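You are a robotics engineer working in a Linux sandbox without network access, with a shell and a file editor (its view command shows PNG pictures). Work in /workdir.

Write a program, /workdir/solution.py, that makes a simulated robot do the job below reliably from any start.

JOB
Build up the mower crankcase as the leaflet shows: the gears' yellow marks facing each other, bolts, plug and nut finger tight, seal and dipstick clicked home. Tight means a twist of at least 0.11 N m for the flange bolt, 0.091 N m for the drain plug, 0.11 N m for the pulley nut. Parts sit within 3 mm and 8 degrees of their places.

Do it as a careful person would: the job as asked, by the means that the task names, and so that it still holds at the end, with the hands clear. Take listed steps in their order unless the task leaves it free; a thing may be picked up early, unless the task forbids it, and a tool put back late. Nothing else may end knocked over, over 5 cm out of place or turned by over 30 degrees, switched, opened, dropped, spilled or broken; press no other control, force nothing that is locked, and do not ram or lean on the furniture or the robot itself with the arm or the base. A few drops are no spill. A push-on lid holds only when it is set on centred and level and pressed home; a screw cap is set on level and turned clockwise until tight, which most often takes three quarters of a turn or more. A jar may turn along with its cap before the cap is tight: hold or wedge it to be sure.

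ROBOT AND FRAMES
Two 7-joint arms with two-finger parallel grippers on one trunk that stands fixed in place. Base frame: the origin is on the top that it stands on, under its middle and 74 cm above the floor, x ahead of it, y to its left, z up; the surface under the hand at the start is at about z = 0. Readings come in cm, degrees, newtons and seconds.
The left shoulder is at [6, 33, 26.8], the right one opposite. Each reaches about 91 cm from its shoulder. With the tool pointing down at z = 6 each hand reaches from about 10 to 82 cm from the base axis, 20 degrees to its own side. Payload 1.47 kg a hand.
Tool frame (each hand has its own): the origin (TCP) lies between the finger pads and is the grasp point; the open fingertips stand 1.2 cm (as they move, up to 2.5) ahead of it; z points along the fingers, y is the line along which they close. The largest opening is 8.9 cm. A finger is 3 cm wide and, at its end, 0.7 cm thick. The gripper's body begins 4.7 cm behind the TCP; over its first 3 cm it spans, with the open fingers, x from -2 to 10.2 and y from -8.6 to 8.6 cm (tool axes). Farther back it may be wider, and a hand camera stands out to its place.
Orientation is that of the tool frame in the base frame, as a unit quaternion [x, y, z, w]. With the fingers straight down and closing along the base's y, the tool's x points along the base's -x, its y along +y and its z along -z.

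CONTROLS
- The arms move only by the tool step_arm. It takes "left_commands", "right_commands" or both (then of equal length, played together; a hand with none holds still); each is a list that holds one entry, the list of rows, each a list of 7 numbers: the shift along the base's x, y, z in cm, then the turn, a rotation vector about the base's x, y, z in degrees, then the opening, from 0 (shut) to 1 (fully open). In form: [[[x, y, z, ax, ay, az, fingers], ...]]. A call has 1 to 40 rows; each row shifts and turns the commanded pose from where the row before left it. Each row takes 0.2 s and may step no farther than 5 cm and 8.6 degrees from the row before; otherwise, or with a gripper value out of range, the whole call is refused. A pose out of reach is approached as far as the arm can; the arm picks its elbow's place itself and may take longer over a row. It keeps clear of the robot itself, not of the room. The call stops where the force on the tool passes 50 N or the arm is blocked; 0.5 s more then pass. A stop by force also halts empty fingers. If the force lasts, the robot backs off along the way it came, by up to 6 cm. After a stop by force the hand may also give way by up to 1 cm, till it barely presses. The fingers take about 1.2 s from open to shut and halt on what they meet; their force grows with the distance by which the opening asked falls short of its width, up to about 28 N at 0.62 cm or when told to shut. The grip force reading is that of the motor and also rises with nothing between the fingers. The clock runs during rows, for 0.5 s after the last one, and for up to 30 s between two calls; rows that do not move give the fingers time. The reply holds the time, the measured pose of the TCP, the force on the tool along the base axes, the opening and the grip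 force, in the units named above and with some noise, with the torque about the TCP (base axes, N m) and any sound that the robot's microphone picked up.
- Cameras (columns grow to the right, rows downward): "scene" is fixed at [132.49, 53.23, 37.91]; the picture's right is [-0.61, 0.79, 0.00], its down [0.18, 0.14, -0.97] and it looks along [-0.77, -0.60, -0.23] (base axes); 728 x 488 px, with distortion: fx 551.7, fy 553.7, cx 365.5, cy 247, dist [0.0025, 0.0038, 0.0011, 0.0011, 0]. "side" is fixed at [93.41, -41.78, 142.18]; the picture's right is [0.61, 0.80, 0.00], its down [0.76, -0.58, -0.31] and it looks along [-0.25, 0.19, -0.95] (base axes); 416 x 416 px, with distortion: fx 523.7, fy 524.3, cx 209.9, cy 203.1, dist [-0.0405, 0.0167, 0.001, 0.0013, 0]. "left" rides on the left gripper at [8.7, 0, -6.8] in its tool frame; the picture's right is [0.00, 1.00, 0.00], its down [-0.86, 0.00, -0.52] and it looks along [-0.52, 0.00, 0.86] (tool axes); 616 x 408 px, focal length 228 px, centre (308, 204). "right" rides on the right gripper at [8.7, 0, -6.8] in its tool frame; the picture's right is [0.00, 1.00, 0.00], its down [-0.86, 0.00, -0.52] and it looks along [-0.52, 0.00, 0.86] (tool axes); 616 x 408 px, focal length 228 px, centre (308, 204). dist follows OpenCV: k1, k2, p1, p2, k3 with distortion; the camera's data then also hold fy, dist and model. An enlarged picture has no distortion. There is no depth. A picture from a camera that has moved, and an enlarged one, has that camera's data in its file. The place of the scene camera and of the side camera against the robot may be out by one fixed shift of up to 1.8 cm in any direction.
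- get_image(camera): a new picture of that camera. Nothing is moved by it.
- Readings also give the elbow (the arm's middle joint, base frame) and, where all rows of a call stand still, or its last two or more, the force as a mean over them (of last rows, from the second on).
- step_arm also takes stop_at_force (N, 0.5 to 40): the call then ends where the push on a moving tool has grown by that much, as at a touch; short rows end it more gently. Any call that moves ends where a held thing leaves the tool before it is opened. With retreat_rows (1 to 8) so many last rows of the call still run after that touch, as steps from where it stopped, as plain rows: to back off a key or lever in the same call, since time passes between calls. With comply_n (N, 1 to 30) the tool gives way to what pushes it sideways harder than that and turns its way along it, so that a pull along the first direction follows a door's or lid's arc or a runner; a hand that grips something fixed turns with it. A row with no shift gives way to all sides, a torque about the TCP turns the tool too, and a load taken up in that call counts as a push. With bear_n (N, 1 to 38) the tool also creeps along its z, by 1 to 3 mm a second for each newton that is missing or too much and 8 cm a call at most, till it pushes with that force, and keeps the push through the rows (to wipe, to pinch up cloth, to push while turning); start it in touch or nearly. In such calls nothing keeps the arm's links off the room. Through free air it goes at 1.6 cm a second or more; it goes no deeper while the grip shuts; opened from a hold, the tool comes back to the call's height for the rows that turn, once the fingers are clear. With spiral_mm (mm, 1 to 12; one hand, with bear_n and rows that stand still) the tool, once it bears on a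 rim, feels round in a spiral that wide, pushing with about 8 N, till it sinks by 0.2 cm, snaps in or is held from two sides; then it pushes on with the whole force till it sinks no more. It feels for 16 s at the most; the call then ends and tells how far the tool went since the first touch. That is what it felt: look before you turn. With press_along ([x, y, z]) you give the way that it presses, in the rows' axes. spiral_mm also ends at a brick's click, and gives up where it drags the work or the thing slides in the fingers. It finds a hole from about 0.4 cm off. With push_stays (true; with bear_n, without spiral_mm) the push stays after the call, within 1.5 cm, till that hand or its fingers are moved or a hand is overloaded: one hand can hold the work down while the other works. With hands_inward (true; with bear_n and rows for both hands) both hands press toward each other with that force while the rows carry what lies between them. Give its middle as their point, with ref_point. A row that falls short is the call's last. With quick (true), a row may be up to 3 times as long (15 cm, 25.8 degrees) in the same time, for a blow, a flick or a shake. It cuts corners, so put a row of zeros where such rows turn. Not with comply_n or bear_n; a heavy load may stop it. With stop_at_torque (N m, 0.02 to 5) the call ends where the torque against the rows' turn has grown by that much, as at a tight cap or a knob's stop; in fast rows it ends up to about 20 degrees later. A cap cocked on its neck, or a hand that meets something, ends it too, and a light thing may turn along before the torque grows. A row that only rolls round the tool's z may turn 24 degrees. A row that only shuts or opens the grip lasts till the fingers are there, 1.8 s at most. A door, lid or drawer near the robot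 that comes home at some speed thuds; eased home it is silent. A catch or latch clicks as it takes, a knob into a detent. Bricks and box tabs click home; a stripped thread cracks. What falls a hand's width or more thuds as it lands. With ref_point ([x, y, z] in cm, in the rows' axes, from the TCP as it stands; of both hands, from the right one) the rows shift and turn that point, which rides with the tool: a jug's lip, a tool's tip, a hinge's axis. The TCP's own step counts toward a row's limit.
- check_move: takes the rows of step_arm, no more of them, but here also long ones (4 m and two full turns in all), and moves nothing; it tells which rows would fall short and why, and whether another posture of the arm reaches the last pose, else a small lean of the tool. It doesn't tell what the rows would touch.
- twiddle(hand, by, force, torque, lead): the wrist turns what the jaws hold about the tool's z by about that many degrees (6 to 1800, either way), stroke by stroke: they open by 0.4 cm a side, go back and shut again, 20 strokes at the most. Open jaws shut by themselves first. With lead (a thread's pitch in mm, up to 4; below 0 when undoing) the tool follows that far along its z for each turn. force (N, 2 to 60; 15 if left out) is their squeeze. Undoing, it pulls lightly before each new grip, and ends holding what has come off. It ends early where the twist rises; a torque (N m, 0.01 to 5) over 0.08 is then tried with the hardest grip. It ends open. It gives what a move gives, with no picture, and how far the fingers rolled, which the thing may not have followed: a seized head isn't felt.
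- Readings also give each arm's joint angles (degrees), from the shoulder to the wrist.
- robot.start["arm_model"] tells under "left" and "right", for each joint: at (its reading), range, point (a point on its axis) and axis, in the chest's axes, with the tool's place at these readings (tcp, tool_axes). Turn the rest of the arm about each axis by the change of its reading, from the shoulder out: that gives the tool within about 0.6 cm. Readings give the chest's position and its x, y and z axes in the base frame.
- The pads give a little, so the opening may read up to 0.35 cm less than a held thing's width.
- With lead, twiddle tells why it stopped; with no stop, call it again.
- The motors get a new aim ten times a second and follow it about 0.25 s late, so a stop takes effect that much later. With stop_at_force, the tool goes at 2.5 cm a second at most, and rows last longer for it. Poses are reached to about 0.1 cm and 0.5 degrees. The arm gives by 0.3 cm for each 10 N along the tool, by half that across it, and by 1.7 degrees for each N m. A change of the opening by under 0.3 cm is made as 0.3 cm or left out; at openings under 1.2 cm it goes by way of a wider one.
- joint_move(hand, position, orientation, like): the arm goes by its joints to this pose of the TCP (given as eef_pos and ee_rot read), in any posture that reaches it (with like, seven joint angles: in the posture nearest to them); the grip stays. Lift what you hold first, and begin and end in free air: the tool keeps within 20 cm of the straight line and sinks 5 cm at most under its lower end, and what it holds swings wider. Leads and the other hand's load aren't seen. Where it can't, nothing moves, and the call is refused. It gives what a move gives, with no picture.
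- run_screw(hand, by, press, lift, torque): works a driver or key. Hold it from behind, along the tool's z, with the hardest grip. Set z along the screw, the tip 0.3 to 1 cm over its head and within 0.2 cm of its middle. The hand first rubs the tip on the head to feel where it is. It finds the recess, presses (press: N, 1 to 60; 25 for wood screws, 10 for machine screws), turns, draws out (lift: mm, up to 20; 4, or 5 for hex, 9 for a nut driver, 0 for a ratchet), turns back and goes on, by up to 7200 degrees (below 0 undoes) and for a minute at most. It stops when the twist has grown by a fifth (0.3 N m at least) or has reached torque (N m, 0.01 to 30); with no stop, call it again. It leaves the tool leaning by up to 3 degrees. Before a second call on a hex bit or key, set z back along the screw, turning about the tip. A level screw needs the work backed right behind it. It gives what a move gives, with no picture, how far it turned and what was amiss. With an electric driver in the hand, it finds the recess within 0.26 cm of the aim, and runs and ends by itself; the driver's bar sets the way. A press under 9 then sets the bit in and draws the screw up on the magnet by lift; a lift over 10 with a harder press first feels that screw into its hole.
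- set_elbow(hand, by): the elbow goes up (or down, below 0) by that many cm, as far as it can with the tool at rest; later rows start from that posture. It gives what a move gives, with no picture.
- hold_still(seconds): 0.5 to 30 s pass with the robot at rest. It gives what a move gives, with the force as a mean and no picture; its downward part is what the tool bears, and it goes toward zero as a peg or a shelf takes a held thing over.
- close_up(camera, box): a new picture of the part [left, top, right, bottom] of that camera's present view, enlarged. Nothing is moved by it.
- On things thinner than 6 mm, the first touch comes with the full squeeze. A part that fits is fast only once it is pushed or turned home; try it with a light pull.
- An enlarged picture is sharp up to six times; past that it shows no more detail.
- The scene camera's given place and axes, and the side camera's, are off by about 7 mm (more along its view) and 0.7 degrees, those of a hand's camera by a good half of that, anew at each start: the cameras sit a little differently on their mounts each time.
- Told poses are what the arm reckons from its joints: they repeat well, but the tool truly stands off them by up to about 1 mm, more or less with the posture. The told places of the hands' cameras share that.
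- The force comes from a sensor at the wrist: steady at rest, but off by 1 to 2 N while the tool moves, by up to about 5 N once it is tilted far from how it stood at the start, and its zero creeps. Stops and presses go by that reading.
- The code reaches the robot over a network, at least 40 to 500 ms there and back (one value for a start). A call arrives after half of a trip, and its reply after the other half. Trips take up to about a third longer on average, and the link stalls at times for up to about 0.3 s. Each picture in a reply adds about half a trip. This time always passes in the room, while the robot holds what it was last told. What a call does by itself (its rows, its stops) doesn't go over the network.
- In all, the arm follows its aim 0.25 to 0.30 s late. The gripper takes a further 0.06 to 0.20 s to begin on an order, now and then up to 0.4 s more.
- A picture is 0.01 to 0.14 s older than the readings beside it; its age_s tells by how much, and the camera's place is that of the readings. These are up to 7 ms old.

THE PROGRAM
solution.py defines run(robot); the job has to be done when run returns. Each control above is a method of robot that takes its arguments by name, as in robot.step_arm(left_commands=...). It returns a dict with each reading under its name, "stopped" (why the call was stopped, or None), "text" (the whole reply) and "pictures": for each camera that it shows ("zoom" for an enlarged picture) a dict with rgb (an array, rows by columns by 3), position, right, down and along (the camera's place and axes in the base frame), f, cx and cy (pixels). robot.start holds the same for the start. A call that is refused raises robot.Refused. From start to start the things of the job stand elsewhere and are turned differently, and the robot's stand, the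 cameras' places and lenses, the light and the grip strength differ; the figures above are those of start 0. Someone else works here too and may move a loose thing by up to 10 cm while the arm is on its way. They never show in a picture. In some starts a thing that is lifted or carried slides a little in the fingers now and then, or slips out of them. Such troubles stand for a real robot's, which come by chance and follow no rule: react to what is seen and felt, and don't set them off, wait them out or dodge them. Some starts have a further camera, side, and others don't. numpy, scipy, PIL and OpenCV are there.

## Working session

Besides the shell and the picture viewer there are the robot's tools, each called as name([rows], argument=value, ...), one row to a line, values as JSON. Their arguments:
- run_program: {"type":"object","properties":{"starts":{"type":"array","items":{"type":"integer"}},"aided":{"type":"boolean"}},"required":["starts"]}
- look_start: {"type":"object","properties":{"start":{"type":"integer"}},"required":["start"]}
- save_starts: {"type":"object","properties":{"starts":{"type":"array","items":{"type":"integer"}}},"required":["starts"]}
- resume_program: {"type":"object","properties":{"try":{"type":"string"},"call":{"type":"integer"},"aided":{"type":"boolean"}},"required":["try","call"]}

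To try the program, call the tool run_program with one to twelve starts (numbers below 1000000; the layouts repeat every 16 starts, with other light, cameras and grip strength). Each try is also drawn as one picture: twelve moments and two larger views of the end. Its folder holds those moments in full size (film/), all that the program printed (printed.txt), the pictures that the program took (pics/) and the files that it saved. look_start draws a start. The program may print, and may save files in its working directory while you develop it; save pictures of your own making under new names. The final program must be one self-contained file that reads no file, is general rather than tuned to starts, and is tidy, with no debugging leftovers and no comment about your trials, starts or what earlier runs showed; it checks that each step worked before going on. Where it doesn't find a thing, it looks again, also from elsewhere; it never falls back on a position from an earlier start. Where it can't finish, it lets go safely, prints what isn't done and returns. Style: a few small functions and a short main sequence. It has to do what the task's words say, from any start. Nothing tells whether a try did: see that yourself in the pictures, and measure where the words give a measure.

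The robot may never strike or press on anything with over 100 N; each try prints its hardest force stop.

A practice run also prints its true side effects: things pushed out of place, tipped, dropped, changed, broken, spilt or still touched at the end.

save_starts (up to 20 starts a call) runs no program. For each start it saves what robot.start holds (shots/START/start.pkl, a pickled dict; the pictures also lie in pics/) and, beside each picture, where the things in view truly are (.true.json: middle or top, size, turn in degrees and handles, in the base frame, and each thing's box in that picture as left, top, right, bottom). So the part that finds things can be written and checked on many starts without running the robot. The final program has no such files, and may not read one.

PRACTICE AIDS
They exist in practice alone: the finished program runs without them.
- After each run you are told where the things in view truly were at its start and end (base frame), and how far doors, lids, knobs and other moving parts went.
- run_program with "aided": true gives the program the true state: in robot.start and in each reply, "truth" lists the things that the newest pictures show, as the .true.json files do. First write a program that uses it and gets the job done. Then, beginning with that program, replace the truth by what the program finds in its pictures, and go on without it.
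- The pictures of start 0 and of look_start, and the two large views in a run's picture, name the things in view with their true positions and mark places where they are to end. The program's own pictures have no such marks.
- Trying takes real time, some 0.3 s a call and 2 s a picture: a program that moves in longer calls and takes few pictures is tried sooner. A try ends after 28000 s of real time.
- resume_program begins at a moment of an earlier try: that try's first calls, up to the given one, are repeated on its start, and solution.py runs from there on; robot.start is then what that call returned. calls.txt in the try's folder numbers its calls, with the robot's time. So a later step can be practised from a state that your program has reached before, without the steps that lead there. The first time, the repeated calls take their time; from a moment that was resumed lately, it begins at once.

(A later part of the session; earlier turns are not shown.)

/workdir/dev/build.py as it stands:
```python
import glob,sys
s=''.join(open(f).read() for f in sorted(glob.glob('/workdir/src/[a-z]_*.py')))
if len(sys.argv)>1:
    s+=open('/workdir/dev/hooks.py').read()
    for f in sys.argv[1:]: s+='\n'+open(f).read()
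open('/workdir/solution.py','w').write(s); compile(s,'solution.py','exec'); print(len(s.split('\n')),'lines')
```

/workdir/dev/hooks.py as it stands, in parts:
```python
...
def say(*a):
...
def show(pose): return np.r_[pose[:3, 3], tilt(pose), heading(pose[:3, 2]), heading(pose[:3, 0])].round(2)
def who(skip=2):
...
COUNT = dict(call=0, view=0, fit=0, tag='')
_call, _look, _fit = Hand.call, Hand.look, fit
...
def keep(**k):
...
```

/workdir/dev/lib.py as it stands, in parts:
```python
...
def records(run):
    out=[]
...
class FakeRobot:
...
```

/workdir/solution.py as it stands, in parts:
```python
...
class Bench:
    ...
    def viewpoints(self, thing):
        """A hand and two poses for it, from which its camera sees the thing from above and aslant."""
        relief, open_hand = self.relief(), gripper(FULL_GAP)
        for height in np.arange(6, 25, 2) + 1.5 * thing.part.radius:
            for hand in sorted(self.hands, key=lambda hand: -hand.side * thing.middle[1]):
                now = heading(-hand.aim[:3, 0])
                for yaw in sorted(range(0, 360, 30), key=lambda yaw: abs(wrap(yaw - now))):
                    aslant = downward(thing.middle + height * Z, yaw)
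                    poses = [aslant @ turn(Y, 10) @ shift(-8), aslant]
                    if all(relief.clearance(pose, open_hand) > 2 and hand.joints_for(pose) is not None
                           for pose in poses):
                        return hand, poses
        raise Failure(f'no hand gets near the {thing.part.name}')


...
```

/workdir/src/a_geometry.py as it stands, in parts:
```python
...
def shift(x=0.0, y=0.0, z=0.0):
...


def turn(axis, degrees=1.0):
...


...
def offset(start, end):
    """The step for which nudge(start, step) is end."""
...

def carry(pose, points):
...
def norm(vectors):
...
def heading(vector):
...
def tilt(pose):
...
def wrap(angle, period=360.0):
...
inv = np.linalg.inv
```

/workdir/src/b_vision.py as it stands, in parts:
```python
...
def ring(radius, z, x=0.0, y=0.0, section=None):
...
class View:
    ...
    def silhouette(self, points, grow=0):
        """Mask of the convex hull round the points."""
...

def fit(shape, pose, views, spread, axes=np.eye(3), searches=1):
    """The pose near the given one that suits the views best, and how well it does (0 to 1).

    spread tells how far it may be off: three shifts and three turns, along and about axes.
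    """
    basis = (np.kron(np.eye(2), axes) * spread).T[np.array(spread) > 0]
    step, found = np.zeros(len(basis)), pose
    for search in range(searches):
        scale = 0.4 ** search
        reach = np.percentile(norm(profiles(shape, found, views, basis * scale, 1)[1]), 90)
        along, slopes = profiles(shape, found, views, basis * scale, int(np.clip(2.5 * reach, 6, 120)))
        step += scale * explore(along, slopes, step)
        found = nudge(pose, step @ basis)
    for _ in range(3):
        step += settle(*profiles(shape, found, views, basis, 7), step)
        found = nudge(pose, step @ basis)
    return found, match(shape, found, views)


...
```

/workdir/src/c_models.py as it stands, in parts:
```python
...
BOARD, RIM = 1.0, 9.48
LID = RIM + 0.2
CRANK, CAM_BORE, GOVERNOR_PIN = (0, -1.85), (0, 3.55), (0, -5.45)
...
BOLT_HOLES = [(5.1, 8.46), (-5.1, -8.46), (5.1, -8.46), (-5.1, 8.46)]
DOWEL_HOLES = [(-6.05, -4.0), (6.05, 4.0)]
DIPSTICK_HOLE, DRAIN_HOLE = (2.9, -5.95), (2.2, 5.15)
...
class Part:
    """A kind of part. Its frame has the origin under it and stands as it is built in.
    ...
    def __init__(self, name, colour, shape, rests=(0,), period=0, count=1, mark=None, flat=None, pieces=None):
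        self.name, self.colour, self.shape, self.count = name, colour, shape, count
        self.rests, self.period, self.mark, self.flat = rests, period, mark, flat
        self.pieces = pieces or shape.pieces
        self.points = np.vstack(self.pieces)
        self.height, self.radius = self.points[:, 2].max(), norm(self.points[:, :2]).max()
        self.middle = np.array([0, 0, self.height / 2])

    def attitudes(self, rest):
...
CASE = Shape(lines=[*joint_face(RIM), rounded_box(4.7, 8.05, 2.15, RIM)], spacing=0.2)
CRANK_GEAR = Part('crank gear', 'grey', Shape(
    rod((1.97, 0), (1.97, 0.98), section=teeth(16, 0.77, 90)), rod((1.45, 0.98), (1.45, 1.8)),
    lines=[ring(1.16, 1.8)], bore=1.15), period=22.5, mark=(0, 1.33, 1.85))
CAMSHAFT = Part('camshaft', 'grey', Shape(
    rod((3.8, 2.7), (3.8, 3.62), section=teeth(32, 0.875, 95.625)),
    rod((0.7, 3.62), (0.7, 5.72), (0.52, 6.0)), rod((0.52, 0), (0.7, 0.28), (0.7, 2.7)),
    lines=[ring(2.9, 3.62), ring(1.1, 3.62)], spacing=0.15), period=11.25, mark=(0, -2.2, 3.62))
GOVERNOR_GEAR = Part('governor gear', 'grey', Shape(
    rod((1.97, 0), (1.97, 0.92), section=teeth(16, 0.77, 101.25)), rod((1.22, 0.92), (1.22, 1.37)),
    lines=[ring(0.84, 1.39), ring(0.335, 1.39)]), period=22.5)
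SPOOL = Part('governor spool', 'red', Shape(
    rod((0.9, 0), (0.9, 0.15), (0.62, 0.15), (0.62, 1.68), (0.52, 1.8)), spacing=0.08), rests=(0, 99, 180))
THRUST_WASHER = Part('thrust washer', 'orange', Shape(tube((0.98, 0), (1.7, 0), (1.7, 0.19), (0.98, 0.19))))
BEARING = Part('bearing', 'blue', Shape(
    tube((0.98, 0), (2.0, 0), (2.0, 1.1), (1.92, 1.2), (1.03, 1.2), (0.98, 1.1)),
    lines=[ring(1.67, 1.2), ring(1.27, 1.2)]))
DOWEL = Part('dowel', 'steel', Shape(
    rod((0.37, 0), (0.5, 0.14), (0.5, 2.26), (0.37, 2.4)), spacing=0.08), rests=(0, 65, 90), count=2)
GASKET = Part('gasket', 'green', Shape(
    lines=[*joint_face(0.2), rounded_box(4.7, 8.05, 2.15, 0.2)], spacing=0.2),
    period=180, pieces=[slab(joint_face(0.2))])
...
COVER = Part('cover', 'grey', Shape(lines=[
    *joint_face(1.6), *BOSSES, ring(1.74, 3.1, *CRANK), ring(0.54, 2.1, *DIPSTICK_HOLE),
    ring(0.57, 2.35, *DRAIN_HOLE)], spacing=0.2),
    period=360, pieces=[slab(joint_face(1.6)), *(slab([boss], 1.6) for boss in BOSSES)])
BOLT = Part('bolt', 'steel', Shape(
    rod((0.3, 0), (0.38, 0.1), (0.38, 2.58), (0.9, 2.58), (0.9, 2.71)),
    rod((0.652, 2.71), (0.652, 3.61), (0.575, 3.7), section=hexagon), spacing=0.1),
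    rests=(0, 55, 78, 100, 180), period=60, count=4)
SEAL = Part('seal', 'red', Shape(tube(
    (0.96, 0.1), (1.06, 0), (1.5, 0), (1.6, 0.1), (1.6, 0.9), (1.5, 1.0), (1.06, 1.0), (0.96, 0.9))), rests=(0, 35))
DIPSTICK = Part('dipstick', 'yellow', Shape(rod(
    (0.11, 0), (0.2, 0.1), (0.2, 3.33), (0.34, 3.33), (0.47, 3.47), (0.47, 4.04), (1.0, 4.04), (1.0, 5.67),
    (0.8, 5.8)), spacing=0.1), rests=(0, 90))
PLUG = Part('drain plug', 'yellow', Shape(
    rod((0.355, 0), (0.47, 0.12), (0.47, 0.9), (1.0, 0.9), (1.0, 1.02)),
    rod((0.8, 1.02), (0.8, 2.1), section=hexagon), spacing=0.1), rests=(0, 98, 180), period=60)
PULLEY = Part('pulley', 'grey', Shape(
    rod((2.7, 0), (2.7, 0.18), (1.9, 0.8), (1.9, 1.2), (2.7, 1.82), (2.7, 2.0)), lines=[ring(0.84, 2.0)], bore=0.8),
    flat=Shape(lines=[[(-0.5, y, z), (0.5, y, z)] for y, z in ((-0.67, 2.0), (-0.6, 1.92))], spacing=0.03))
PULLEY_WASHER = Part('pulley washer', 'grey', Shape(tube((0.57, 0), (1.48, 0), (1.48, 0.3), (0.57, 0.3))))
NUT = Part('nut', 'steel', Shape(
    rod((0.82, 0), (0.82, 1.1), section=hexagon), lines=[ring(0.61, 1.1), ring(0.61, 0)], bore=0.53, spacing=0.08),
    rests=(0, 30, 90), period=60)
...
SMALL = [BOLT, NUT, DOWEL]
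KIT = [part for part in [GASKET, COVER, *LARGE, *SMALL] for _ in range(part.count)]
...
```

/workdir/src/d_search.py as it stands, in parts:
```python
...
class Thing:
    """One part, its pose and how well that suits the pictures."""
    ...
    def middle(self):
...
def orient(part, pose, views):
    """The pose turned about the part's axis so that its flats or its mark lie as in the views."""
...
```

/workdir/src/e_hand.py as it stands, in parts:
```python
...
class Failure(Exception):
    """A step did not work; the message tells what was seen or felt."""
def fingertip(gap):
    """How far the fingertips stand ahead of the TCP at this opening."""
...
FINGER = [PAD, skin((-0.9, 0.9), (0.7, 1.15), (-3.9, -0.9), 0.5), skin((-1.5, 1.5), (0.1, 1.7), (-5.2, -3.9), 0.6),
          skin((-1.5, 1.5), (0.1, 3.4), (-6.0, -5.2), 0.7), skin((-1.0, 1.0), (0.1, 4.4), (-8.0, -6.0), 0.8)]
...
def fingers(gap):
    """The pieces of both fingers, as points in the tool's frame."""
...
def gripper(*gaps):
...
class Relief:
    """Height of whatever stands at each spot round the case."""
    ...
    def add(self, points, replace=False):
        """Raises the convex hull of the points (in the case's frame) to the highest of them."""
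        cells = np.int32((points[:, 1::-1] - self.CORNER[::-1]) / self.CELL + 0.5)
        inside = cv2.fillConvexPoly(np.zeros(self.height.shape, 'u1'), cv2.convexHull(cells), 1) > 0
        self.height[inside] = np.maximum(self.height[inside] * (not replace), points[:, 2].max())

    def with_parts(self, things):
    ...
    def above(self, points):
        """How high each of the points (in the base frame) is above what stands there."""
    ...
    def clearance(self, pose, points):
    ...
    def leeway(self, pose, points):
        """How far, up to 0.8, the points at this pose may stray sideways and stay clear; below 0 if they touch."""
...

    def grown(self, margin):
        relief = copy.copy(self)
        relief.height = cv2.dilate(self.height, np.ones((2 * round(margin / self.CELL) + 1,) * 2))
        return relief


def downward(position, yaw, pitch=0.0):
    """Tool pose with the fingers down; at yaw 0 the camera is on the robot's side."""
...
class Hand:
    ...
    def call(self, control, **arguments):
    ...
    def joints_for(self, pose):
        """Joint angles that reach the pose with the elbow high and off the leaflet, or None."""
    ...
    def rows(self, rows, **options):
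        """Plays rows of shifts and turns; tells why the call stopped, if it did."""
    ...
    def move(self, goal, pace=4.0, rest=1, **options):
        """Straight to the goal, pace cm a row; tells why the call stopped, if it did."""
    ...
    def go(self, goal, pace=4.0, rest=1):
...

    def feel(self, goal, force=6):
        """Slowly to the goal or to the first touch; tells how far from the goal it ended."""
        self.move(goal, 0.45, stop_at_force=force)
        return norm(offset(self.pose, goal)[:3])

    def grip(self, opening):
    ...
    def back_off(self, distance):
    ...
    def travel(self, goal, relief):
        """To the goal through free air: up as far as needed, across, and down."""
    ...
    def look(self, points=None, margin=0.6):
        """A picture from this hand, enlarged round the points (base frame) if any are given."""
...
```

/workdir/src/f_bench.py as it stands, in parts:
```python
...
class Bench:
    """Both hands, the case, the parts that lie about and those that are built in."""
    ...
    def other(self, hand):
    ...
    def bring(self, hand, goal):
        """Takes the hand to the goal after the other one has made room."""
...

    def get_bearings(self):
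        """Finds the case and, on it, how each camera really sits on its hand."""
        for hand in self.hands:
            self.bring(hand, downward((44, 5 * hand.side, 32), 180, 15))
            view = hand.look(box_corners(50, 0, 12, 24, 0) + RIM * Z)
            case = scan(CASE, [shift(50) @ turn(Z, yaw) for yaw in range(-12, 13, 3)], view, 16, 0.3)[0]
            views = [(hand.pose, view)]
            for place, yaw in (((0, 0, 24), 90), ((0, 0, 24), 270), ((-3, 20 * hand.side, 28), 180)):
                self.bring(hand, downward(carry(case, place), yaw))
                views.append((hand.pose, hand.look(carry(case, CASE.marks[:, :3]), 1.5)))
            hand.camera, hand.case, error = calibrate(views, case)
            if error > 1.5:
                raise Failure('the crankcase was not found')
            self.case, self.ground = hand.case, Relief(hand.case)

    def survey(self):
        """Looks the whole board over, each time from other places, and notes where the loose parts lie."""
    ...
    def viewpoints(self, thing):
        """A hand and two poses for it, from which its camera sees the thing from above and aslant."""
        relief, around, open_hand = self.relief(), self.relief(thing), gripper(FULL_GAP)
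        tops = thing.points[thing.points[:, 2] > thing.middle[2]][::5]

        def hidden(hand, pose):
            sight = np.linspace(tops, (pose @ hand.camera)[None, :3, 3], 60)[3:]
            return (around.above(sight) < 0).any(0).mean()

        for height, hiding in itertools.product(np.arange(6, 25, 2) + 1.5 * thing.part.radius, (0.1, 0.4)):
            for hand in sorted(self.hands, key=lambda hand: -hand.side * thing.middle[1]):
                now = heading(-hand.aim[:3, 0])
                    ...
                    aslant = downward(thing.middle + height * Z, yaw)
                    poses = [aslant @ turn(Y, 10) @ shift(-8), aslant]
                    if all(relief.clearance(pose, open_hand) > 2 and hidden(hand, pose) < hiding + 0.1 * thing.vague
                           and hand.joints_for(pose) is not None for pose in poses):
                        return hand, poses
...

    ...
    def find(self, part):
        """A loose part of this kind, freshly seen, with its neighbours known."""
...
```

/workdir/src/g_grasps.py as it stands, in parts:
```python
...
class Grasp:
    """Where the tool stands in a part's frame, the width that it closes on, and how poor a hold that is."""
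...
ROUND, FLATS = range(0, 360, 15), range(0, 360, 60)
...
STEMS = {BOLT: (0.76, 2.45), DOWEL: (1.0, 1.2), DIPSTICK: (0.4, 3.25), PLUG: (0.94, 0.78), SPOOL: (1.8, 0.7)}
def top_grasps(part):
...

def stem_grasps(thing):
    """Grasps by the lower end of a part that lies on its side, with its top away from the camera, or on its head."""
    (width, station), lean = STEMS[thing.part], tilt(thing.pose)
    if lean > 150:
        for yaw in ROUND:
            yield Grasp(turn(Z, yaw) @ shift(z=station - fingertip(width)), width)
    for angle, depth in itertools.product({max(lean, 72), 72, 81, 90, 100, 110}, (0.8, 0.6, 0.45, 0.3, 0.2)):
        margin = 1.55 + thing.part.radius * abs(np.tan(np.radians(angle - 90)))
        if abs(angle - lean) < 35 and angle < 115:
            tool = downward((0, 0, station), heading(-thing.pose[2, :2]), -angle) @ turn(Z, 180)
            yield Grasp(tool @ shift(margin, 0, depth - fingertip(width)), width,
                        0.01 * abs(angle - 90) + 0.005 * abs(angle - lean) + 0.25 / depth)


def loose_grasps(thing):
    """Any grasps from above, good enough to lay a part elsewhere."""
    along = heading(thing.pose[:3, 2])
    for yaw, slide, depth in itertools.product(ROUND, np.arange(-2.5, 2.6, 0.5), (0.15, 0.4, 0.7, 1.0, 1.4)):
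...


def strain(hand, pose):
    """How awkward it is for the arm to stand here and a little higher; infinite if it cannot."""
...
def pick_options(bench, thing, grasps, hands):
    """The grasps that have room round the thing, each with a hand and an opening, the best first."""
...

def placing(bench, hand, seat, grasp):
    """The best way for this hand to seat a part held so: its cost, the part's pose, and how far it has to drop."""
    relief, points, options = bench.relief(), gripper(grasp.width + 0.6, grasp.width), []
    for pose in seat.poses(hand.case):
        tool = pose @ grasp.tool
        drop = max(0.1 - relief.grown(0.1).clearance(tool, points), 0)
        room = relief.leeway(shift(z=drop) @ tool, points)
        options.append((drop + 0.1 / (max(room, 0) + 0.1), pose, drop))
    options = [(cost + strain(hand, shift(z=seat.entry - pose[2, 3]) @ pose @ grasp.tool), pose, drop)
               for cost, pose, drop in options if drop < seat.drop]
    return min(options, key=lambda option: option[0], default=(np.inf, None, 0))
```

```bash
cd /workdir; python3 - <<'EOF'
s=open('src/g_grasps.py').read()
i=s.index('def stem_grasps'); j=s.index('def loose_grasps')
s=s[:i]+'''def stem_grasps(thing):
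    """Grasps by the lower end of a part that lies on its side, with its top away from the camera, or on its head."""
    width, station = STEMS[thing.part]
    for flip in [np.eye(4)] + [thing.part.flip] * (thing.part is DOWEL):
        pose = thing.pose @ flip
        lean = tilt(pose)
        for yaw in ROUND if lean > 150 else ():
            yield Grasp(flip @ turn(Z, yaw) @ shift(z=station - fingertip(width)), width)
        for angle, depth in itertools.product({max(lean, 72), 72, 81, 90, 100, 110}, (0.8, 0.6, 0.45, 0.3, 0.2)):
            margin = 1.55 + thing.part.radius * abs(np.tan(np.radians(angle - 90)))
            if abs(angle - lean) < 35 and angle < 115:
                tool = downward((0, 0, station), heading(-pose[2, :2]), -angle)
                yield Grasp(flip @ tool @ shift(margin, 0, depth - fingertip(width)), width,
                            0.01 * abs(angle - 90) + 0.005 * abs(angle - lean) + 0.25 / depth)


'''+s[j:]
i=s.index('def placing')
s=s[:i]+'''def placing(bench, hand, seat, grasp):
    """The best way for this hand to seat a part held so: its cost, the part's pose, and how far it has to drop."""
    relief, points, options = bench.relief().grown(0.1), gripper(grasp.width + 0.6, grasp.width), []
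    for pose in seat.poses(hand.case):
        tool = pose @ grasp.tool
        drop = max(0.1 - relief.clearance(tool, points), 0)
        if drop < seat.drop:
            room = relief.leeway(shift(z=drop) @ tool, points)
            options.append((drop + 0.1 / (room + 0.1) + strain(hand, shift(z=drop) @ tool), pose, drop))
    return min(options, key=lambda option: option[0], default=(np.inf, None, 0))
'''
open('src/g_grasps.py','w').write(s)

s=open('src/c_models.py').read()
s=s.replace('''        self.middle = np.array([0, 0, self.height / 2])
''','''        self.middle, self.flip = np.array([0, 0, self.height / 2]), shift(z=self.height) @ turn(X, 180)
''')
open('src/c_models.py','w').write(s)

s=open('src/b_vision.py').read()
s=s.replace('''def fit(shape, pose, views, spread, axes=np.eye(3), searches=1):
    """The pose near the given one that suits the views best, and how well it does (0 to 1).

    spread tells how far it may be off: three shifts and three turns, along and about axes.
    """
    basis = (np.kron(np.eye(2), axes) * spread).T[np.array(spread) > 0]
''','''def fit(shape, pose, views, spread, about=None, searches=1):
    """The pose near the given one that suits the views best, and how well it does (0 to 1).

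    spread tells how far it may be off: three shifts and three turns, in the frame about if one is given.
    """
    about = shift(*pose[:3, 3]) if about is None else about
    basis = (np.kron(np.eye(2), about[:3, :3]) * spread).T[np.array(spread) > 0]
    basis[:, :3] += np.cross(np.radians(basis[:, 3:]), pose[:3, 3] - about[:3, 3])
''')
open('src/b_vision.py','w').write(s)

s=open('src/e_hand.py').read()
s=s.replace('''    def feel(self, goal, force=6):
        """Slowly to the goal or to the first touch; tells how far from the goal it ended."""
        self.move(goal, 0.45, stop_at_force=force)
''','''    def feel(self, goal, pace=0.45, force=6):
        """Slowly to the goal or to the first touch; tells how far from the goal it ended."""
        self.aim = self.pose
        self.move(goal, pace, stop_at_force=force)
''')
s=s.replace('''    def grown(self, margin):''','''    def hidden(self, thing, eye):
        """The share of the thing's upper half that cannot be seen from eye."""
        tops = thing.points[thing.points[:, 2] > thing.middle[2]][::3]
        return (self.above(np.linspace(tops, eye[None], 60)[3:]) < 0).any(0).mean()

    def grown(self, margin):''')
open('src/e_hand.py','w').write(s)

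s=open('src/f_bench.py').read()
s=s.replace('''        tops = thing.points[thing.points[:, 2] > thing.middle[2]][::5]

        def hidden(hand, pose):
            sight = np.linspace(tops, (pose @ hand.camera)[None, :3, 3], 60)[3:]
            return (around.above(sight) < 0).any(0).mean()

''','')
s=s.replace('''                    if all(relief.clearance(pose, open_hand) > 2 and hidden(hand, pose) < hiding + 0.1 * thing.vague
                           and hand.joints_for(pose) is not None for pose in poses):''','''                    if all(relief.clearance(pose, open_hand) > 2 and hand.joints_for(pose) is not None
                           and around.hidden(thing, (pose @ hand.camera)[:3, 3]) < hiding for pose in poses):''')
s=s.replace('''    def get_bearings(self):''','''    def sight(self, hand, place):
        """The case's pose as it shows round this place from where the hand now stands."""
        top = ([Thing(Part('case', '', CASE, pieces=[CASE.marks[:, :3]]), self.case)]
               + [thing for thing in self.built if thing.part in (GASKET, COVER)])[-1]
        near = carry(top.pose, top.part.shape.marks[:, :3])
        view = hand.look(near[np.argsort(norm((near - place)[:, :2]))[:len(near) // 3]], 0.3)
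        if hand.load:
            view.blind |= view.silhouette(carry(hand.pose, hand.load.points), 3)
        expected = hand.case @ inv(self.case) @ top.pose
        seen, score = fit(top.part.shape, expected, [view], (.1, .1, .02, 0, 0, .1), shift(*place))
        return seen @ inv(expected) @ hand.case if score > 0.4 else hand.case

    def get_bearings(self):''')
open('src/f_bench.py','w').write(s)
EOF
cat > src/h_handling.py <<'EOF'


# ---------------------------------------------------------------- picking, passing on, laying down

def measure(hand):
    """Finds how the held part now lies in the fingers."""
    part, tool = hand.load.part, hand.pose
    view = hand.look(carry(tool, hand.load.points), 0.9)
    pose, pads = tool @ hand.load.pose, tool @ shift(z=fingertip(hand.gap) - 0.4)
    if part.period == 60:
        pose = orient(part, fit(part.shape, pose, [view], (.1, .05, .15, 1, 3, 3), pads)[0], [view])
    near = fit(part.shape, pose, [view], (.08, .05, .15, 1.5, 3, 3), pads)
    far = fit(part.shape, pose, [view], (.25, .1, .5, 4, 10, 6), pads, searches=2)
    pose, score = far if far[1] > near[1] + 0.04 else near
    hand.load = Thing(part, inv(tool) @ pose, score)
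    if score < 0.3:
        raise Failure(f'the {part.name} is not seen in the fingers')


def close_on(hand, thing, width):
    hand.grip(0)
    if not 0.85 * width - 0.35 < hand.gap < 1.17 * width + 0.3 or hand.gap < 0.08:
        gap = hand.gap
        hand.grip(gap + 1)
        raise Failure(f'the fingers closed to {gap:.2f} cm on the {thing.part.name}')
    hand.load = Thing(thing.part, inv(hand.pose) @ thing.pose)


def release(hand, spare=0.7):
    hand.grip(hand.gap + spare)
    hand.load = None


def approach(hand, thing, grasp, spread):
    """From a little way back: a last look at the thing, then on to the grasp."""
    if any(spread):
        view = hand.look(thing.points, 1.2)
        pose, score = fit(thing.part.shape, thing.pose, [view], spread)
        if score < 0.35 or norm(offset(thing.pose, pose)[:3]) > 0.5:
            raise Failure(f'the {thing.part.name} is not where it was seen')
        thing.pose = pose
    if hand.feel(thing.pose @ grasp.tool) > 0.25:
        raise Failure(f'the fingers met something on the way to the {thing.part.name}')


def pick(bench, thing, hand, grasp, opening):
    hand.grip(opening)
    bench.bring(hand, thing.pose @ grasp.tool @ shift(z=-3.5))
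    in_view = bench.relief(thing).hidden(thing, (hand.pose @ hand.camera)[:3, 3]) < 0.35
    approach(hand, thing, grasp, np.array([.12, .12, .03, .5, .5, 1.5]) * in_view)
    close_on(hand, thing, grasp.width)
    bench.loose.remove(thing)
    hand.go(shift(z=4) @ hand.aim, 0.8)


def meeting(bench, giver, taker):
    """Where to pass a part held by its stem: the giver's pose and the taker's grasp, both hands leaning alike."""
    relief, lean = bench.relief().grown(1), (180 - tilt(giver.load.pose)) / 2
    outward = turn(X, taker.side * -lean)[:3, 1] * taker.side
    for z, y, x in itertools.product((9, 13, 17, 22), (-20, 20, -27, 27), (0, -5, 5)):
        pose = shift(*carry(bench.case, (x, y, z))) @ turn(X, -giver.side * lean) @ downward((0, 0, 0), -90 * giver.side)
        part = pose @ giver.load.pose
        grasp = min(top_grasps(giver.load.part), key=lambda grasp: grasp.cost - (part @ grasp.tool)[:3, 0] @ outward)
        stands = [(giver, pose), (taker, part @ grasp.tool), (taker, part @ grasp.tool @ shift(z=-10))]
        if all(relief.clearance(stand, gripper(3)) > 2 and strain(hand, stand) < 0.7 for hand, stand in stands):
            return pose, grasp
    raise Failure('the hands find no place to meet')


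def pass_on(bench, giver):
    """The other hand takes the part by its top; gives that hand."""
    taker, part = bench.other(giver), giver.load.part
    if giver.load.pose[0, 2] > 0.5:
        giver.load.pose = giver.load.pose @ part.flip
    measure(giver)
    pose, grasp = meeting(bench, giver, taker)
    bench.bring(giver, pose)
    taker.grip(grasp.width + 1.5)
    taker.travel(pose @ giver.load.pose @ grasp.tool @ shift(z=-10), bench.relief())
    measure(giver)
    thing = Thing(part, giver.pose @ giver.load.pose)
    taker.go(thing.pose @ grasp.tool @ shift(z=-2.5), 2)
    view = taker.look(thing.points, 1.2)
    for piece in fingers(giver.gap)[::len(FINGER)]:
        view.blind |= view.silhouette(carry(giver.pose, piece), 2)
    thing.pose = fit(part.shape, thing.pose, [view], (.15, .15, .08, .5, .5, .5), taker.pose)[0]
    approach(taker, thing, grasp, [0])
    close_on(taker, thing, grasp.width)
    release(giver, 1.8)
    giver.back_off(9)
    taker.back_off(3)
    return taker


def lay_down(bench, hand):
    """Lays the held part on a free spot of the board: upright if it can stand, else with its top towards the robot."""
    part, relief, options = hand.load.part, bench.relief().grown(1), []
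    for yaw, pitch in itertools.product(range(0, 360, 30), (0, -20, 20, -35, 35, -50, 50)):
        pose = downward((0, 0, 0), yaw, pitch) @ hand.load.pose
        lies = part in STEMS and (tilt(hand.load.pose) < 160 or part in (BOLT, DIPSTICK, PLUG))
        cost = abs(pitch) + 0.2 * abs(wrap(heading(pose[:3, 2]) - 180)) if lies else min(tilt(pose), 180 - tilt(pose))
        options.append((cost + 0.1 * abs(wrap(yaw - 180)), yaw, pitch))
    spots = sorted(np.mgrid[-10:11:2.5, -37:38:2.5].reshape(2, -1).T,
                   key=lambda spot: norm(carry(bench.case, (*spot, 0)) - (48, 20 * hand.side, 0)))
    for (_, yaw, pitch), spot in itertools.product(sorted(options), spots):
        pose = downward(carry(bench.case, (*spot, 0)), yaw, pitch)
        pose = shift(z=BOARD + 0.03 - carry(pose, hand.points())[:, 2].min()) @ pose
        thing = Thing(part, pose @ hand.load.pose)
        around = ring(part.shape.size / 2 + 0.5, BOARD + 0.03, *thing.middle[:2])[::10]
        if (relief.clearance(pose, hand.points()) > 0 and abs(relief.above(around) - 0.03).max() < 0.1
                and strain(hand, pose) < 0.8):
            bench.bring(hand, shift(z=2) @ pose)
            hand.feel(shift(z=-0.2) @ pose, 0.25)
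            release(hand, 1.5)
            hand.go(shift(z=5) @ hand.aim, 1.5, rest=0)
            thing.vague = part in SMALL
            bench.loose.append(thing)
            return
    raise Failure(f'there is no room to lay the {part.name} down')


def fetch(bench, seat):
    """Picks a part for the seat; gives the hand that holds it by its top, or None if it had to be laid better first."""
    thing = bench.find(seat.part)
    if seat.part in (DOWEL, NUT) and tilt(thing.pose) > 90:
        thing.pose = thing.pose @ seat.part.flip
    if tilt(thing.pose) < 45:
        options = pick_options(bench, thing, top_grasps(seat.part), bench.hands)[:160 // len(seat.yaws)]
        costs = [cost + placing(bench, hand, seat, grasp)[0] for cost, hand, grasp, _ in options]
        if min(costs, default=np.inf) < np.inf:
            _, hand, grasp, opening = options[np.argmin(costs)]
            pick(bench, thing, hand, grasp, opening)
            return hand
    elif seat.part in STEMS:
        for _, hand, grasp, opening in pick_options(bench, thing, stem_grasps(thing), bench.hands):
            pick(bench, thing, hand, grasp, opening)
            return pass_on(bench, hand)
    for _, hand, grasp, opening in pick_options(bench, thing, loose_grasps(thing), bench.hands):
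        pick(bench, thing, hand, grasp, opening)
        return lay_down(bench, hand)
    raise Failure(f'the fingers have no room at the {seat.part.name}')
EOF
cat > src/i_building.py <<'EOF'


# ---------------------------------------------------------------- building in

class Seat:
    """Where a part belongs.

    entry: the height at which it starts to meet its mate. top: the height at which it is clear of everything.
    yaws: the turns in which it may sit. drop: how far it may slide down by itself where the hand cannot follow.
    """

    def __init__(self, part, place, z, entry, top=None, yaws=range(0, 360, 30), drop=0.5, finish=None):
        self.part, self.place, self.entry, self.top = part, np.array([*place, z]), entry, top or entry
        self.yaws, self.drop, self.finish = yaws, drop, finish

    def poses(self, case):
        return [case @ shift(*self.place) @ turn(Z, yaw) for yaw in self.yaws]


def search(hand, goal):
    """Feels round for the way in when the part has come to rest short of its goal."""
    hand.rows([np.zeros(6)] * 3, bear_n=8, spiral_mm=3, press_along=[0, 0, -1])
    return hand.pose[2, 3] - goal[2, 3]


def insert(bench, hand, seat):
    """Lowers the held part into its seat, as far as the hand can follow; tells how far short it stopped."""
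    measure(hand)
    _, pose, drop = placing(bench, hand, seat, Grasp(inv(hand.load.pose), hand.gap + 0.2))
    if pose is None:
        raise Failure(f'the {seat.part.name} lies badly in the fingers')
    bench.bring(hand, shift(z=seat.top + 0.9 - pose[2, 3]) @ pose @ inv(hand.load.pose))
    measure(hand)
    pose = bench.sight(hand, pose[:3, 3]) @ inv(hand.case) @ pose
    goal = shift(z=drop) @ pose @ inv(hand.load.pose)
    hand.feel(shift(z=max(seat.entry + 0.35 - pose[2, 3] - drop, 0)) @ goal)
    short = hand.feel(goal, 0.2)
    return short, goal


def look_at_seat(bench, hand, seat):
    """The part as it is seen in its seat from a little above."""
    pose = max(seat.poses(hand.case), key=lambda pose: pose[:3, 0] @ hand.left_at[:3, 0])
    view = hand.look(carry(pose, seat.part.points), 1.5)
    best = max((fit(seat.part.shape, shift(z=z) @ pose, [view], (.04, .04, .3, 2, 2, 4)) for z in (0, 0.6, 1.2)),
               key=lambda found: found[1])
    return Thing(seat.part, *best)


THREAD = 17.15
SEATS = [
    Seat(CRANK_GEAR, CRANK, 7.63, 9.4, THREAD, yaws=[0], drop=2),
    Seat(CAMSHAFT, CAM_BORE, 4.95, 6.8, 7.2, yaws=[0]),
    Seat(GOVERNOR_GEAR, GOVERNOR_PIN, 7.6, 10.25, yaws=np.arange(0, 360, 22.5)),
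    Seat(SPOOL, GOVERNOR_PIN, 9.0, 10.25),
    Seat(THRUST_WASHER, CRANK, 9.43, 13.5, THREAD, drop=1.5),
    Seat(BEARING, CRANK, 9.63, 13.5, THREAD),
    *[Seat(DOWEL, hole, 8.3, RIM) for hole in DOWEL_HOLES],
    Seat(GASKET, (0, 0), RIM, 10.7, THREAD, yaws=[0, 180]),
    Seat(COVER, (0, 0), LID, 12.0, THREAD, yaws=[0]),
    *[Seat(BOLT, hole, 8.7, 11.28) for hole in BOLT_HOLES],
    Seat(SEAL, CRANK, 12.13, 13.5, THREAD),
    Seat(DIPSTICK, DIPSTICK_HOLE, 7.74, 11.78),
    Seat(PLUG, DRAIN_HOLE, 11.13, 12.03),
    Seat(PULLEY, CRANK, 13.5, 15.5, THREAD, yaws=[0]),
    Seat(PULLEY_WASHER, CRANK, 15.5, THREAD),
    Seat(NUT, CRANK, 15.8, THREAD)]
EOF
cat > dev/t_plan.py <<'EOF'
import sys; sys.path.insert(0,'/workdir/dev')
import os; os.environ['OMP_NUM_THREADS']=os.environ['OPENBLAS_NUM_THREADS']='1'
from lib import *
PARTS={p.name:p for p in KIT}
st=int(sys.argv[1]); R=records(f'009_start{st}'); b=Bench(FakeRobot(st))
K=[r for r in R if r['kind']=='view'][-1]['case']; b.case=K; b.ground=Relief(K)
for h in b.hands: h.case=K
for seat in SEATS:
    t=time.process_time(); out=[]
    for h in b.hands:
        gs=[g for g in top_grasps(seat.part)]
        if len(seat.yaws)>2: gs=gs[:3]
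        res=[(placing(b,h,seat,g),g) for g in gs]; ok=[r for r in res if r[0][0]<np.inf]
        if ok:
            (c,pose,drop),g=min(ok,key=lambda r:r[0][0]+r[1].cost); T=pose@g.tool
            out.append(f'{h.name[0]} {len(ok)}/{len(res)} cost {c:.2f} drop {drop:.2f} share {g.cost/.6} yaw {heading(-T[:3,0]):.0f} j {h.joints_for(shift(z=drop)@T).round()[[0,1,6]]}')
        else: out.append(h.name+' NONE')
    print(seat.part.name,*out,f'{time.process_time()-t:.1f}s',sep=' | ')
    b.built.append(Thing(seat.part,seat.poses(K)[0]))
EOF
python3 dev/t_plan.py 17;python3 dev/t_plan.py 25
```

```text
crank gear | l 69/72 cost 1.78 drop 1.45 share 0.0 yaw 150 j [30. 13. -0.] | r 69/72 cost 1.78 drop 1.45 share 0.0 yaw -135 j [43. 30. -2.] | 0.9s
camshaft | l 41/72 cost 0.21 drop 0.00 share 0.0 yaw 105 j [ 24.  10. -51.] | r 41/72 cost 0.11 drop 0.00 share 0.0 yaw -135 j [47. 39.  2.] | 1.0s
governor gear | l 3/3 cost 0.45 drop 0.00 share 0.0 yaw 90 j [ 33.  18. -57.] | r 3/3 cost 0.59 drop 0.00 share 0.0 yaw 90 j [ 41.  28. 131.] | 0.1s
governor spool | l 3/3 cost 0.55 drop 0.00 share 0.0 yaw 120 j [ 33.  17. -27.] | r 3/3 cost 0.70 drop 0.00 share 0.0 yaw 120 j [ 41.  26. 101.] | 0.2s
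thrust washer | l 3/3 cost 1.35 drop 1.08 share 0.0 yaw 90 j [ 30.  13. -60.] | r 3/3 cost 1.33 drop 1.08 share 0.0 yaw -90 j [ 43.  30. -47.] | 0.4s
bearing | l 3/3 cost 0.20 drop 0.03 share 0.0 yaw 120 j [ 30.  13. -30.] | r 3/3 cost 0.18 drop 0.03 share 0.0 yaw -120 j [ 43.  30. -17.] | 0.3s
dowel | l 3/3 cost 0.18 drop 0.00 share 0.0 yaw -180 j [36.  7. 36.] | r 3/3 cost 0.14 drop 0.00 share 0.0 yaw -150 j [46. 20. 16.] | 0.5s
dowel | l 3/3 cost 0.13 drop 0.00 share 0.0 yaw 150 j [21. 18. -9.] | r 3/3 cost 0.24 drop 0.00 share 0.0 yaw -150 j [44. 50. 13.] | 0.6s
gasket | l 6/12 cost 0.92 drop 0.35 share 0.0 yaw -90 j [ 29.   3. 120.] | r 6/12 cost 0.77 drop 0.35 share 0.0 yaw -90 j [ 49.  28. -41.] | 0.6s
cover | l 6/6 cost 0.17 drop 0.00 share 0.0 yaw -180 j [30. 12. 30.] | r 6/6 cost 0.20 drop 0.00 share 0.0 yaw -180 j [43. 29. 43.] | 0.4s
bolt | l 3/3 cost 0.14 drop 0.00 share 0.0 yaw 150 j [ 17.  12. -13.] | right NONE | 0.6s
bolt | l 3/3 cost 0.13 drop 0.00 share 0.0 yaw 150 j [39. 11. 10.] | r 3/3 cost 0.13 drop 0.00 share 0.0 yaw -150 j [42. 14. 12.] | 0.6s
bolt | l 3/3 cost 0.12 drop 0.00 share 0.0 yaw 150 j [33. 25.  3.] | r 3/3 cost 0.16 drop 0.00 share 0.0 yaw -150 j [35. 29.  5.] | 0.6s
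bolt | l 3/3 cost 0.13 drop 0.00 share 0.0 yaw 150 j [21. -4. -9.] | r 3/3 cost 0.12 drop 0.00 share 0.0 yaw -120 j [53. 38. -7.] | 0.7s
seal | l 3/3 cost 0.57 drop 0.35 share 0.0 yaw 150 j [30. 10. -0.] | r 3/3 cost 0.60 drop 0.35 share 0.0 yaw -150 j [43. 28. 13.] | 0.6s
dipstick | l 3/3 cost 0.12 drop 0.00 share 0.0 yaw 150 j [32. 19.  2.] | r 3/3 cost 0.24 drop 0.00 share 0.0 yaw -150 j [39. 28.  9.] | 0.7s
drain plug | l 3/3 cost 0.13 drop 0.00 share 0.0 yaw 150 j [21.  9. -8.] | r 3/3 cost 0.14 drop 0.00 share 0.0 yaw -120 j [ 47.  43. -14.] | 0.8s
pulley | l 69/72 cost 0.11 drop 0.00 share 0.0 yaw 150 j [30. 10. -0.] | r 69/72 cost 0.11 drop 0.00 share 0.0 yaw -135 j [43. 28. -2.] | 9.3s
pulley washer | l 3/3 cost 0.41 drop 0.30 share 0.0 yaw 150 j [30.  8. -0.] | r 3/3 cost 0.44 drop 0.30 share 0.0 yaw -150 j [43. 27. 13.] | 0.9s
nut | l 3/3 cost 0.50 drop 0.00 share 0.0 yaw 150 j [30.  8. -0.] | r 3/3 cost 0.53 drop 0.00 share 0.0 yaw -150 j [43. 27. 13.] | 0.7s
crank gear | l 69/72 cost 1.78 drop 1.45 share 0.0 yaw 135 j [46. 35.  1.] | r 66/72 cost 1.79 drop 1.45 share 0.0 yaw -150 j [26. 10. -4.] | 1.1s
camshaft | l 39/72 cost 0.18 drop 0.00 share 0.0 yaw 105 j [ 42.  29. -33.] | r 41/72 cost 0.14 drop 0.00 share 0.0 yaw -135 j [ 31.  15. -14.] | 1.1s
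governor gear | l 3/3 cost 0.42 drop 0.00 share 0.0 yaw 90 j [ 48.  43. -42.] | r 3/3 cost 0.56 drop 0.00 share 0.0 yaw 90 j [ 22.  10. 112.] | 0.1s
governor spool | l 3/3 cost 0.52 drop 0.00 share 0.0 yaw 120 j [ 48.  42. -12.] | r 3/3 cost 0.66 drop 0.00 share 0.0 yaw 120 j [22.  8. 82.] | 0.2s
thrust washer | l 3/3 cost 1.32 drop 1.08 share 0.0 yaw 90 j [ 46.  35. -44.] | r 3/3 cost 1.36 drop 1.08 share 0.0 yaw -90 j [ 26.  10. -64.] | 0.4s
bearing | l 3/3 cost 0.17 drop 0.03 share 0.0 yaw 120 j [ 46.  35. -14.] | r 3/3 cost 0.21 drop 0.03 share 0.0 yaw -120 j [ 26.  10. -34.] | 0.4s
dowel | l 3/3 cost 0.21 drop 0.00 share 0.0 yaw -180 j [51. 31. 51.] | r 3/3 cost 0.12 drop 0.00 share 0.0 yaw -150 j [27. -1. -3.] | 0.5s
dowel | l 3/3 cost 0.13 drop 0.00 share 0.0 yaw 150 j [38. 37.  8.] | r 3/3 cost 0.11 drop 0.00 share 0.0 yaw -150 j [29. 24. -1.] | 0.6s
gasket | l 6/12 cost 0.96 drop 0.35 share 0.0 yaw -90 j [ 47.  25. 137.] | r 6/12 cost 0.80 drop 0.35 share 0.0 yaw -90 j [ 32.   6. -58.] | 0.6s
cover | l 6/6 cost 0.20 drop 0.00 share 0.0 yaw -180 j [46. 35. 46.] | r 6/6 cost 0.16 drop 0.00 share 0.0 yaw -180 j [26.  9. 26.] | 0.4s
bolt | l 3/3 cost 0.12 drop 0.00 share 0.0 yaw 150 j [35. 29.  5.] | r 3/3 cost 0.12 drop 0.00 share 0.0 yaw -150 j [33. 25.  3.] | 0.7s
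bolt | l 3/3 cost 0.12 drop 0.00 share 0.0 yaw 120 j [53. 38. -7.] | r 3/3 cost 0.13 drop 0.00 share 0.0 yaw -150 j [21. -4. -9.] | 0.7s
bolt | left NONE | r 3/3 cost 0.18 drop 0.00 share 0.0 yaw -150 j [ 17.  13. -13.] | 0.7s
bolt | l 3/3 cost 0.14 drop 0.00 share 0.0 yaw 150 j [42. 14. 12.] | r 3/3 cost 0.13 drop 0.00 share 0.0 yaw -150 j [39. 11.  9.] | 0.8s
seal | l 3/3 cost 0.60 drop 0.35 share 0.0 yaw 120 j [ 46.  34. -14.] | r 3/3 cost 0.58 drop 0.35 share 0.0 yaw -150 j [26.  8. -4.] | 0.8s
dipstick | l 3/3 cost 0.17 drop 0.00 share 0.0 yaw 120 j [ 47.  47. -13.] | r 3/3 cost 0.21 drop 0.00 share 0.0 yaw 150 j [20. 10. 50.] | 0.8s
drain plug | l 3/3 cost 0.13 drop 0.00 share 0.0 yaw 150 j [40. 28. 10.] | r 3/3 cost 0.11 drop 0.00 share 0.0 yaw -150 j [32. 17.  2.] | 0.8s
pulley | l 69/72 cost 0.11 drop 0.00 share 0.0 yaw 135 j [46. 34.  1.] | r 66/72 cost 0.12 drop 0.00 share 0.0 yaw -150 j [26.  7. -4.] | 9.8s
pulley washer | l 3/3 cost 0.44 drop 0.30 share 0.0 yaw 120 j [ 46.  33. -14.] | r 3/3 cost 0.42 drop 0.30 share 0.0 yaw -150 j [26.  5. -4.] | 0.9s
nut | l 3/3 cost 0.53 drop 0.00 share 0.0 yaw 120 j [ 46.  32. -14.] | r 3/3 cost 0.51 drop 0.00 share 0.0 yaw -150 j [26.  5. -4.] | 0.8s
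```

```bash
cd /workdir; python3 - <<'EOF'
s=open('src/e_hand.py').read()
s=s.replace('''        inside = cv2.fillConvexPoly(np.zeros(self.height.shape, 'u1'), cv2.convexHull(cells), 1) > 0
        self.height[inside] = np.maximum(self.height[inside] * (not replace), points[:, 2].max())
''','''        (left, top), (right, bottom) = cells.min(0).clip(0), cells.max(0).clip(0) + 1
        height = self.height[top:bottom, left:right]
        inside = cv2.fillConvexPoly(np.zeros(height.shape, 'u1'), cv2.convexHull(cells - np.int32([left, top])), 1) > 0
        height[inside] = np.maximum(height[inside] * (not replace), points[:, 2].max())
''')
open('src/e_hand.py','w').write(s)
s=open('src/h_handling.py').read()
s=s.replace('''        for _, hand, grasp, opening in pick_options(bench, thing, stem_grasps(thing), bench.hands):
''','''        givers = [bench.other(hand) for hand in bench.hands
                  if placing(bench, hand, seat, next(top_grasps(seat.part)))[0] < np.inf]
        for _, hand, grasp, opening in pick_options(bench, thing, stem_grasps(thing), givers):
''')
open('src/h_handling.py','w').write(s)
EOF
cat >> dev/hooks.py <<'EOF'
def fit(shape, pose, views, spread, *a, **k):
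    r = _fit(shape, pose, views, spread, *a, **k)
    w = who()
    if not w.startswith(('candidates', 'calibrate')):
        name = next((p.name for p in KIT if p.shape is shape), 'case')
        keep(kind='fit', name=name, start=pose, pose=r[0], score=r[1], views=[v.number for v in views], who=w)
        about = a[0] if a and a[0] is not None else np.eye(4)
        d = offset(pose, r[0])
        say(f'  fit {name} v{views[0].number} {w.split("<")[0]} s={r[1]:.2f} d={np.r_[d[:3] @ about[:3, :3], d[3:] @ about[:3, :3]]} -> {show(r[0])}')
    return r
_inspect, _pick = Bench.inspect, pick
def inspect(self, thing):
    r = _inspect(self, thing)
    say(f' inspect {thing.part.name}{"?" * thing.vague} {show(thing.pose)} ->', r and (r.part.name, show(r.pose), round(r.score, 2)))
    if r: keep(kind='fit', name=r.part.name, start=thing.pose, pose=r.pose, score=r.score, views=[COUNT['view'] - 2, COUNT['view'] - 1], who='inspect')
    return r
def pick(bench, thing, hand, grasp, opening):
    T = thing.pose @ grasp.tool
    say(f' pick {thing.part.name} {hand.name} tool {show(T)} in part {show(grasp.tool)} width {grasp.width:.2f} opening {opening:.2f} cost {grasp.cost:.2f} j {hand.joints_for(T).round()}')
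    return _pick(bench, thing, hand, grasp, opening)
Bench.inspect = inspect
EOF
python3 - <<'EOF'
import pickle
fp={}
for st in range(16):
    s=pickle.load(open(f'/workdir/shots/{st}/start.pkl','rb')); fp[st]=(list(s['left_eef_pos']),list(s['right_eef_pos']))
print(fp)
open('/workdir/dev/fp.py','w').write('FP='+repr({k:[round(float(x),1) for x in v[0]+v[1]] for k,v in fp.items()})+'''
def layout(robot): return min(FP,key=lambda k:norm(np.array(FP[k])-np.r_[robot.start['left_eef_pos'],robot.start['right_eef_pos']]))
''')
EOF
grep -m1 '#1 ' runs/009_start17/out.txt; cat > dev/e7.py <<'EOF'
def tell(r): say('   TEXT', ' '.join(l for l in r['text'].split('\n') if not l.startswith(('chest',)) and 'joint' not in l and 'elbow' not in l)[:900])
def one(b, seat):
    for attempt in range(3):
        hand = fetch(b, seat)
        if hand: break
    short, goal = insert(b, hand, seat); say(' SHORT', round(short, 2), 'part at', show(hand.pose @ hand.load.pose))
    part = seat.part
    z = (hand.pose @ hand.load.pose)[2, 3]
    if short > .25 and not (part in (BOLT, DIPSTICK, SEAL) and z < seat.entry - .5) and part not in (NUT, PLUG):
        measure(hand); short = search(hand, goal); say(' SEARCHED', round(short, 2))
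        if short > .25: say(' again', hand.feel(shift(z=goal[2, 3] - hand.pose[2, 3]) @ hand.pose, .2))
    hand.left_at = hand.pose @ hand.load.pose
    if part in (BOLT, PLUG, NUT):
        for k in range(4):
            z0 = hand.pose[2, 3]
            r = hand.call('twiddle', hand=hand.name, by=1080, force=15, torque=.16, lead=1.25); tell(r); hand.aim = hand.pose
            if r['stopped'] or 'rises' in r['text'] or 'rose' in r['text'] or hand.pose[2, 3] < goal[2, 3] - .1: break
        hand.load = None; hand.opening = hand.gap
    else:
        release(hand)
    hand.go(shift(z=max(seat.top + 1 - hand.left_at[2, 3], 4)) @ hand.aim, 1.5)
    hand.grip(6)
    t = look_at_seat(b, hand, seat); say(' SEATED', part.name, show(inv(hand.case) @ t.pose), seat.place, round(t.score, 2))
    if part in (SEAL, DIPSTICK):
        gap = 2.15 if part is SEAL else 0
        hand.grip(gap)
        T = downward(t.pose[:3, 3] * [1, 1, 0] + (t.pose[2, 3] + part.height + fingertip(gap)) * Z, heading(-hand.aim[:3, 0]))
        hand.go(shift(z=1) @ T); say(' touch', hand.feel(shift(z=-1) @ T, .2))
        for n in (15, 38):
            hand.rows([np.zeros(6)] * 10, bear_n=n); say(' pressed', n, hand.pose[2, 3] - fingertip(gap) - part.height)
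        hand.go(shift(z=5) @ hand.aim, 1.5); hand.grip(6)
        t = look_at_seat(b, hand, seat); say(' SEATED', part.name, show(inv(hand.case) @ t.pose), seat.place, round(t.score, 2))
    b.built.append(t if part not in (GASKET, COVER) else Thing(part, max(seat.poses(b.case), key=lambda p: p[:3, 0] @ t.pose[:3, 0])))
def run(robot):
    st = layout(robot); say('layout', st)
    plan = {0: range(0, 6), 1: range(6, 12), 2: [9, 14, 15, 16, 17, 18, 19]}[st % 3]
    b = Bench(robot)
    try:
        b.get_bearings(); b.survey()
    except Exception:
        say(traceback.format_exc()); print(traceback.format_exc()[-300:]); return
    for k in plan:
        say('STEP', k, SEATS[k].part.name)
        try: one(b, SEATS[k])
        except Exception as e:
            say('FAIL', traceback.format_exc() if not isinstance(e, Failure) else e); print(SEATS[k].part.name, str(e)[:80])
            try:
                for h in b.hands:
                    if h.aim[2, 3] < 22: h.aim = h.pose; h.go(shift(z=8) @ h.aim, 1.5)
                    if h.load: lay_down(b, h)
            except Exception as e:
                say('FAIL2', traceback.format_exc()); return
EOF
python3 dev/build.py dev/fp.py dev/e7.py
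```

```text
{0: ([50.74, 9.08, 29.33], [34.64, -30.65, 33.38]), 1: ([35.89, 15.74, 35.48], [37.34, -11.8, 32.07]), 2: ([37.19, 12.23, 33.64], [35.33, -16.86, 35.65]), 3: ([43.05, 17.04, 30.27], [35.0, -17.54, 35.57]), 4: ([36.05, 15.28, 31.53], [35.77, -16.03, 35.88]), 5: ([38.62, 6.69, 35.2], [32.6, -21.77, 37.19]), 6: ([33.61, 20.08, 37.92], [36.45, -14.4, 34.17]), 7: ([41.2, 20.97, 32.4], [36.54, -14.17, 31.66]), 8: ([37.63, 10.87, 34.16], [37.74, -26.83, 34.95]), 9: ([38.39, 7.88, 32.8], [36.87, -27.92, 36.84]), 10: ([40.23, 22.86, 28.65], [37.98, -9.44, 36.51]), 11: ([42.62, 18.03, 28.96], [35.89, -15.78, 37.29]), 12: ([40.47, 22.5, 30.77], [54.99, -33.08, 30.77]), 13: ([37.26, 12.07, 34.44], [37.07, -12.66, 38.05]), 14: ([31.76, 4.37, 38.61], [41.36, -34.26, 30.92]), 15: ([46.23, 2.31, 32.83], [36.98, -27.81, 33.16])}
  #1 t=3 r joint_move  swing<travel<park<bring<get_bearings p=[ 44.01 -47.99  29.97] f=[-0.2  0.1 -0.1] g=8.88 
1424 lines
```

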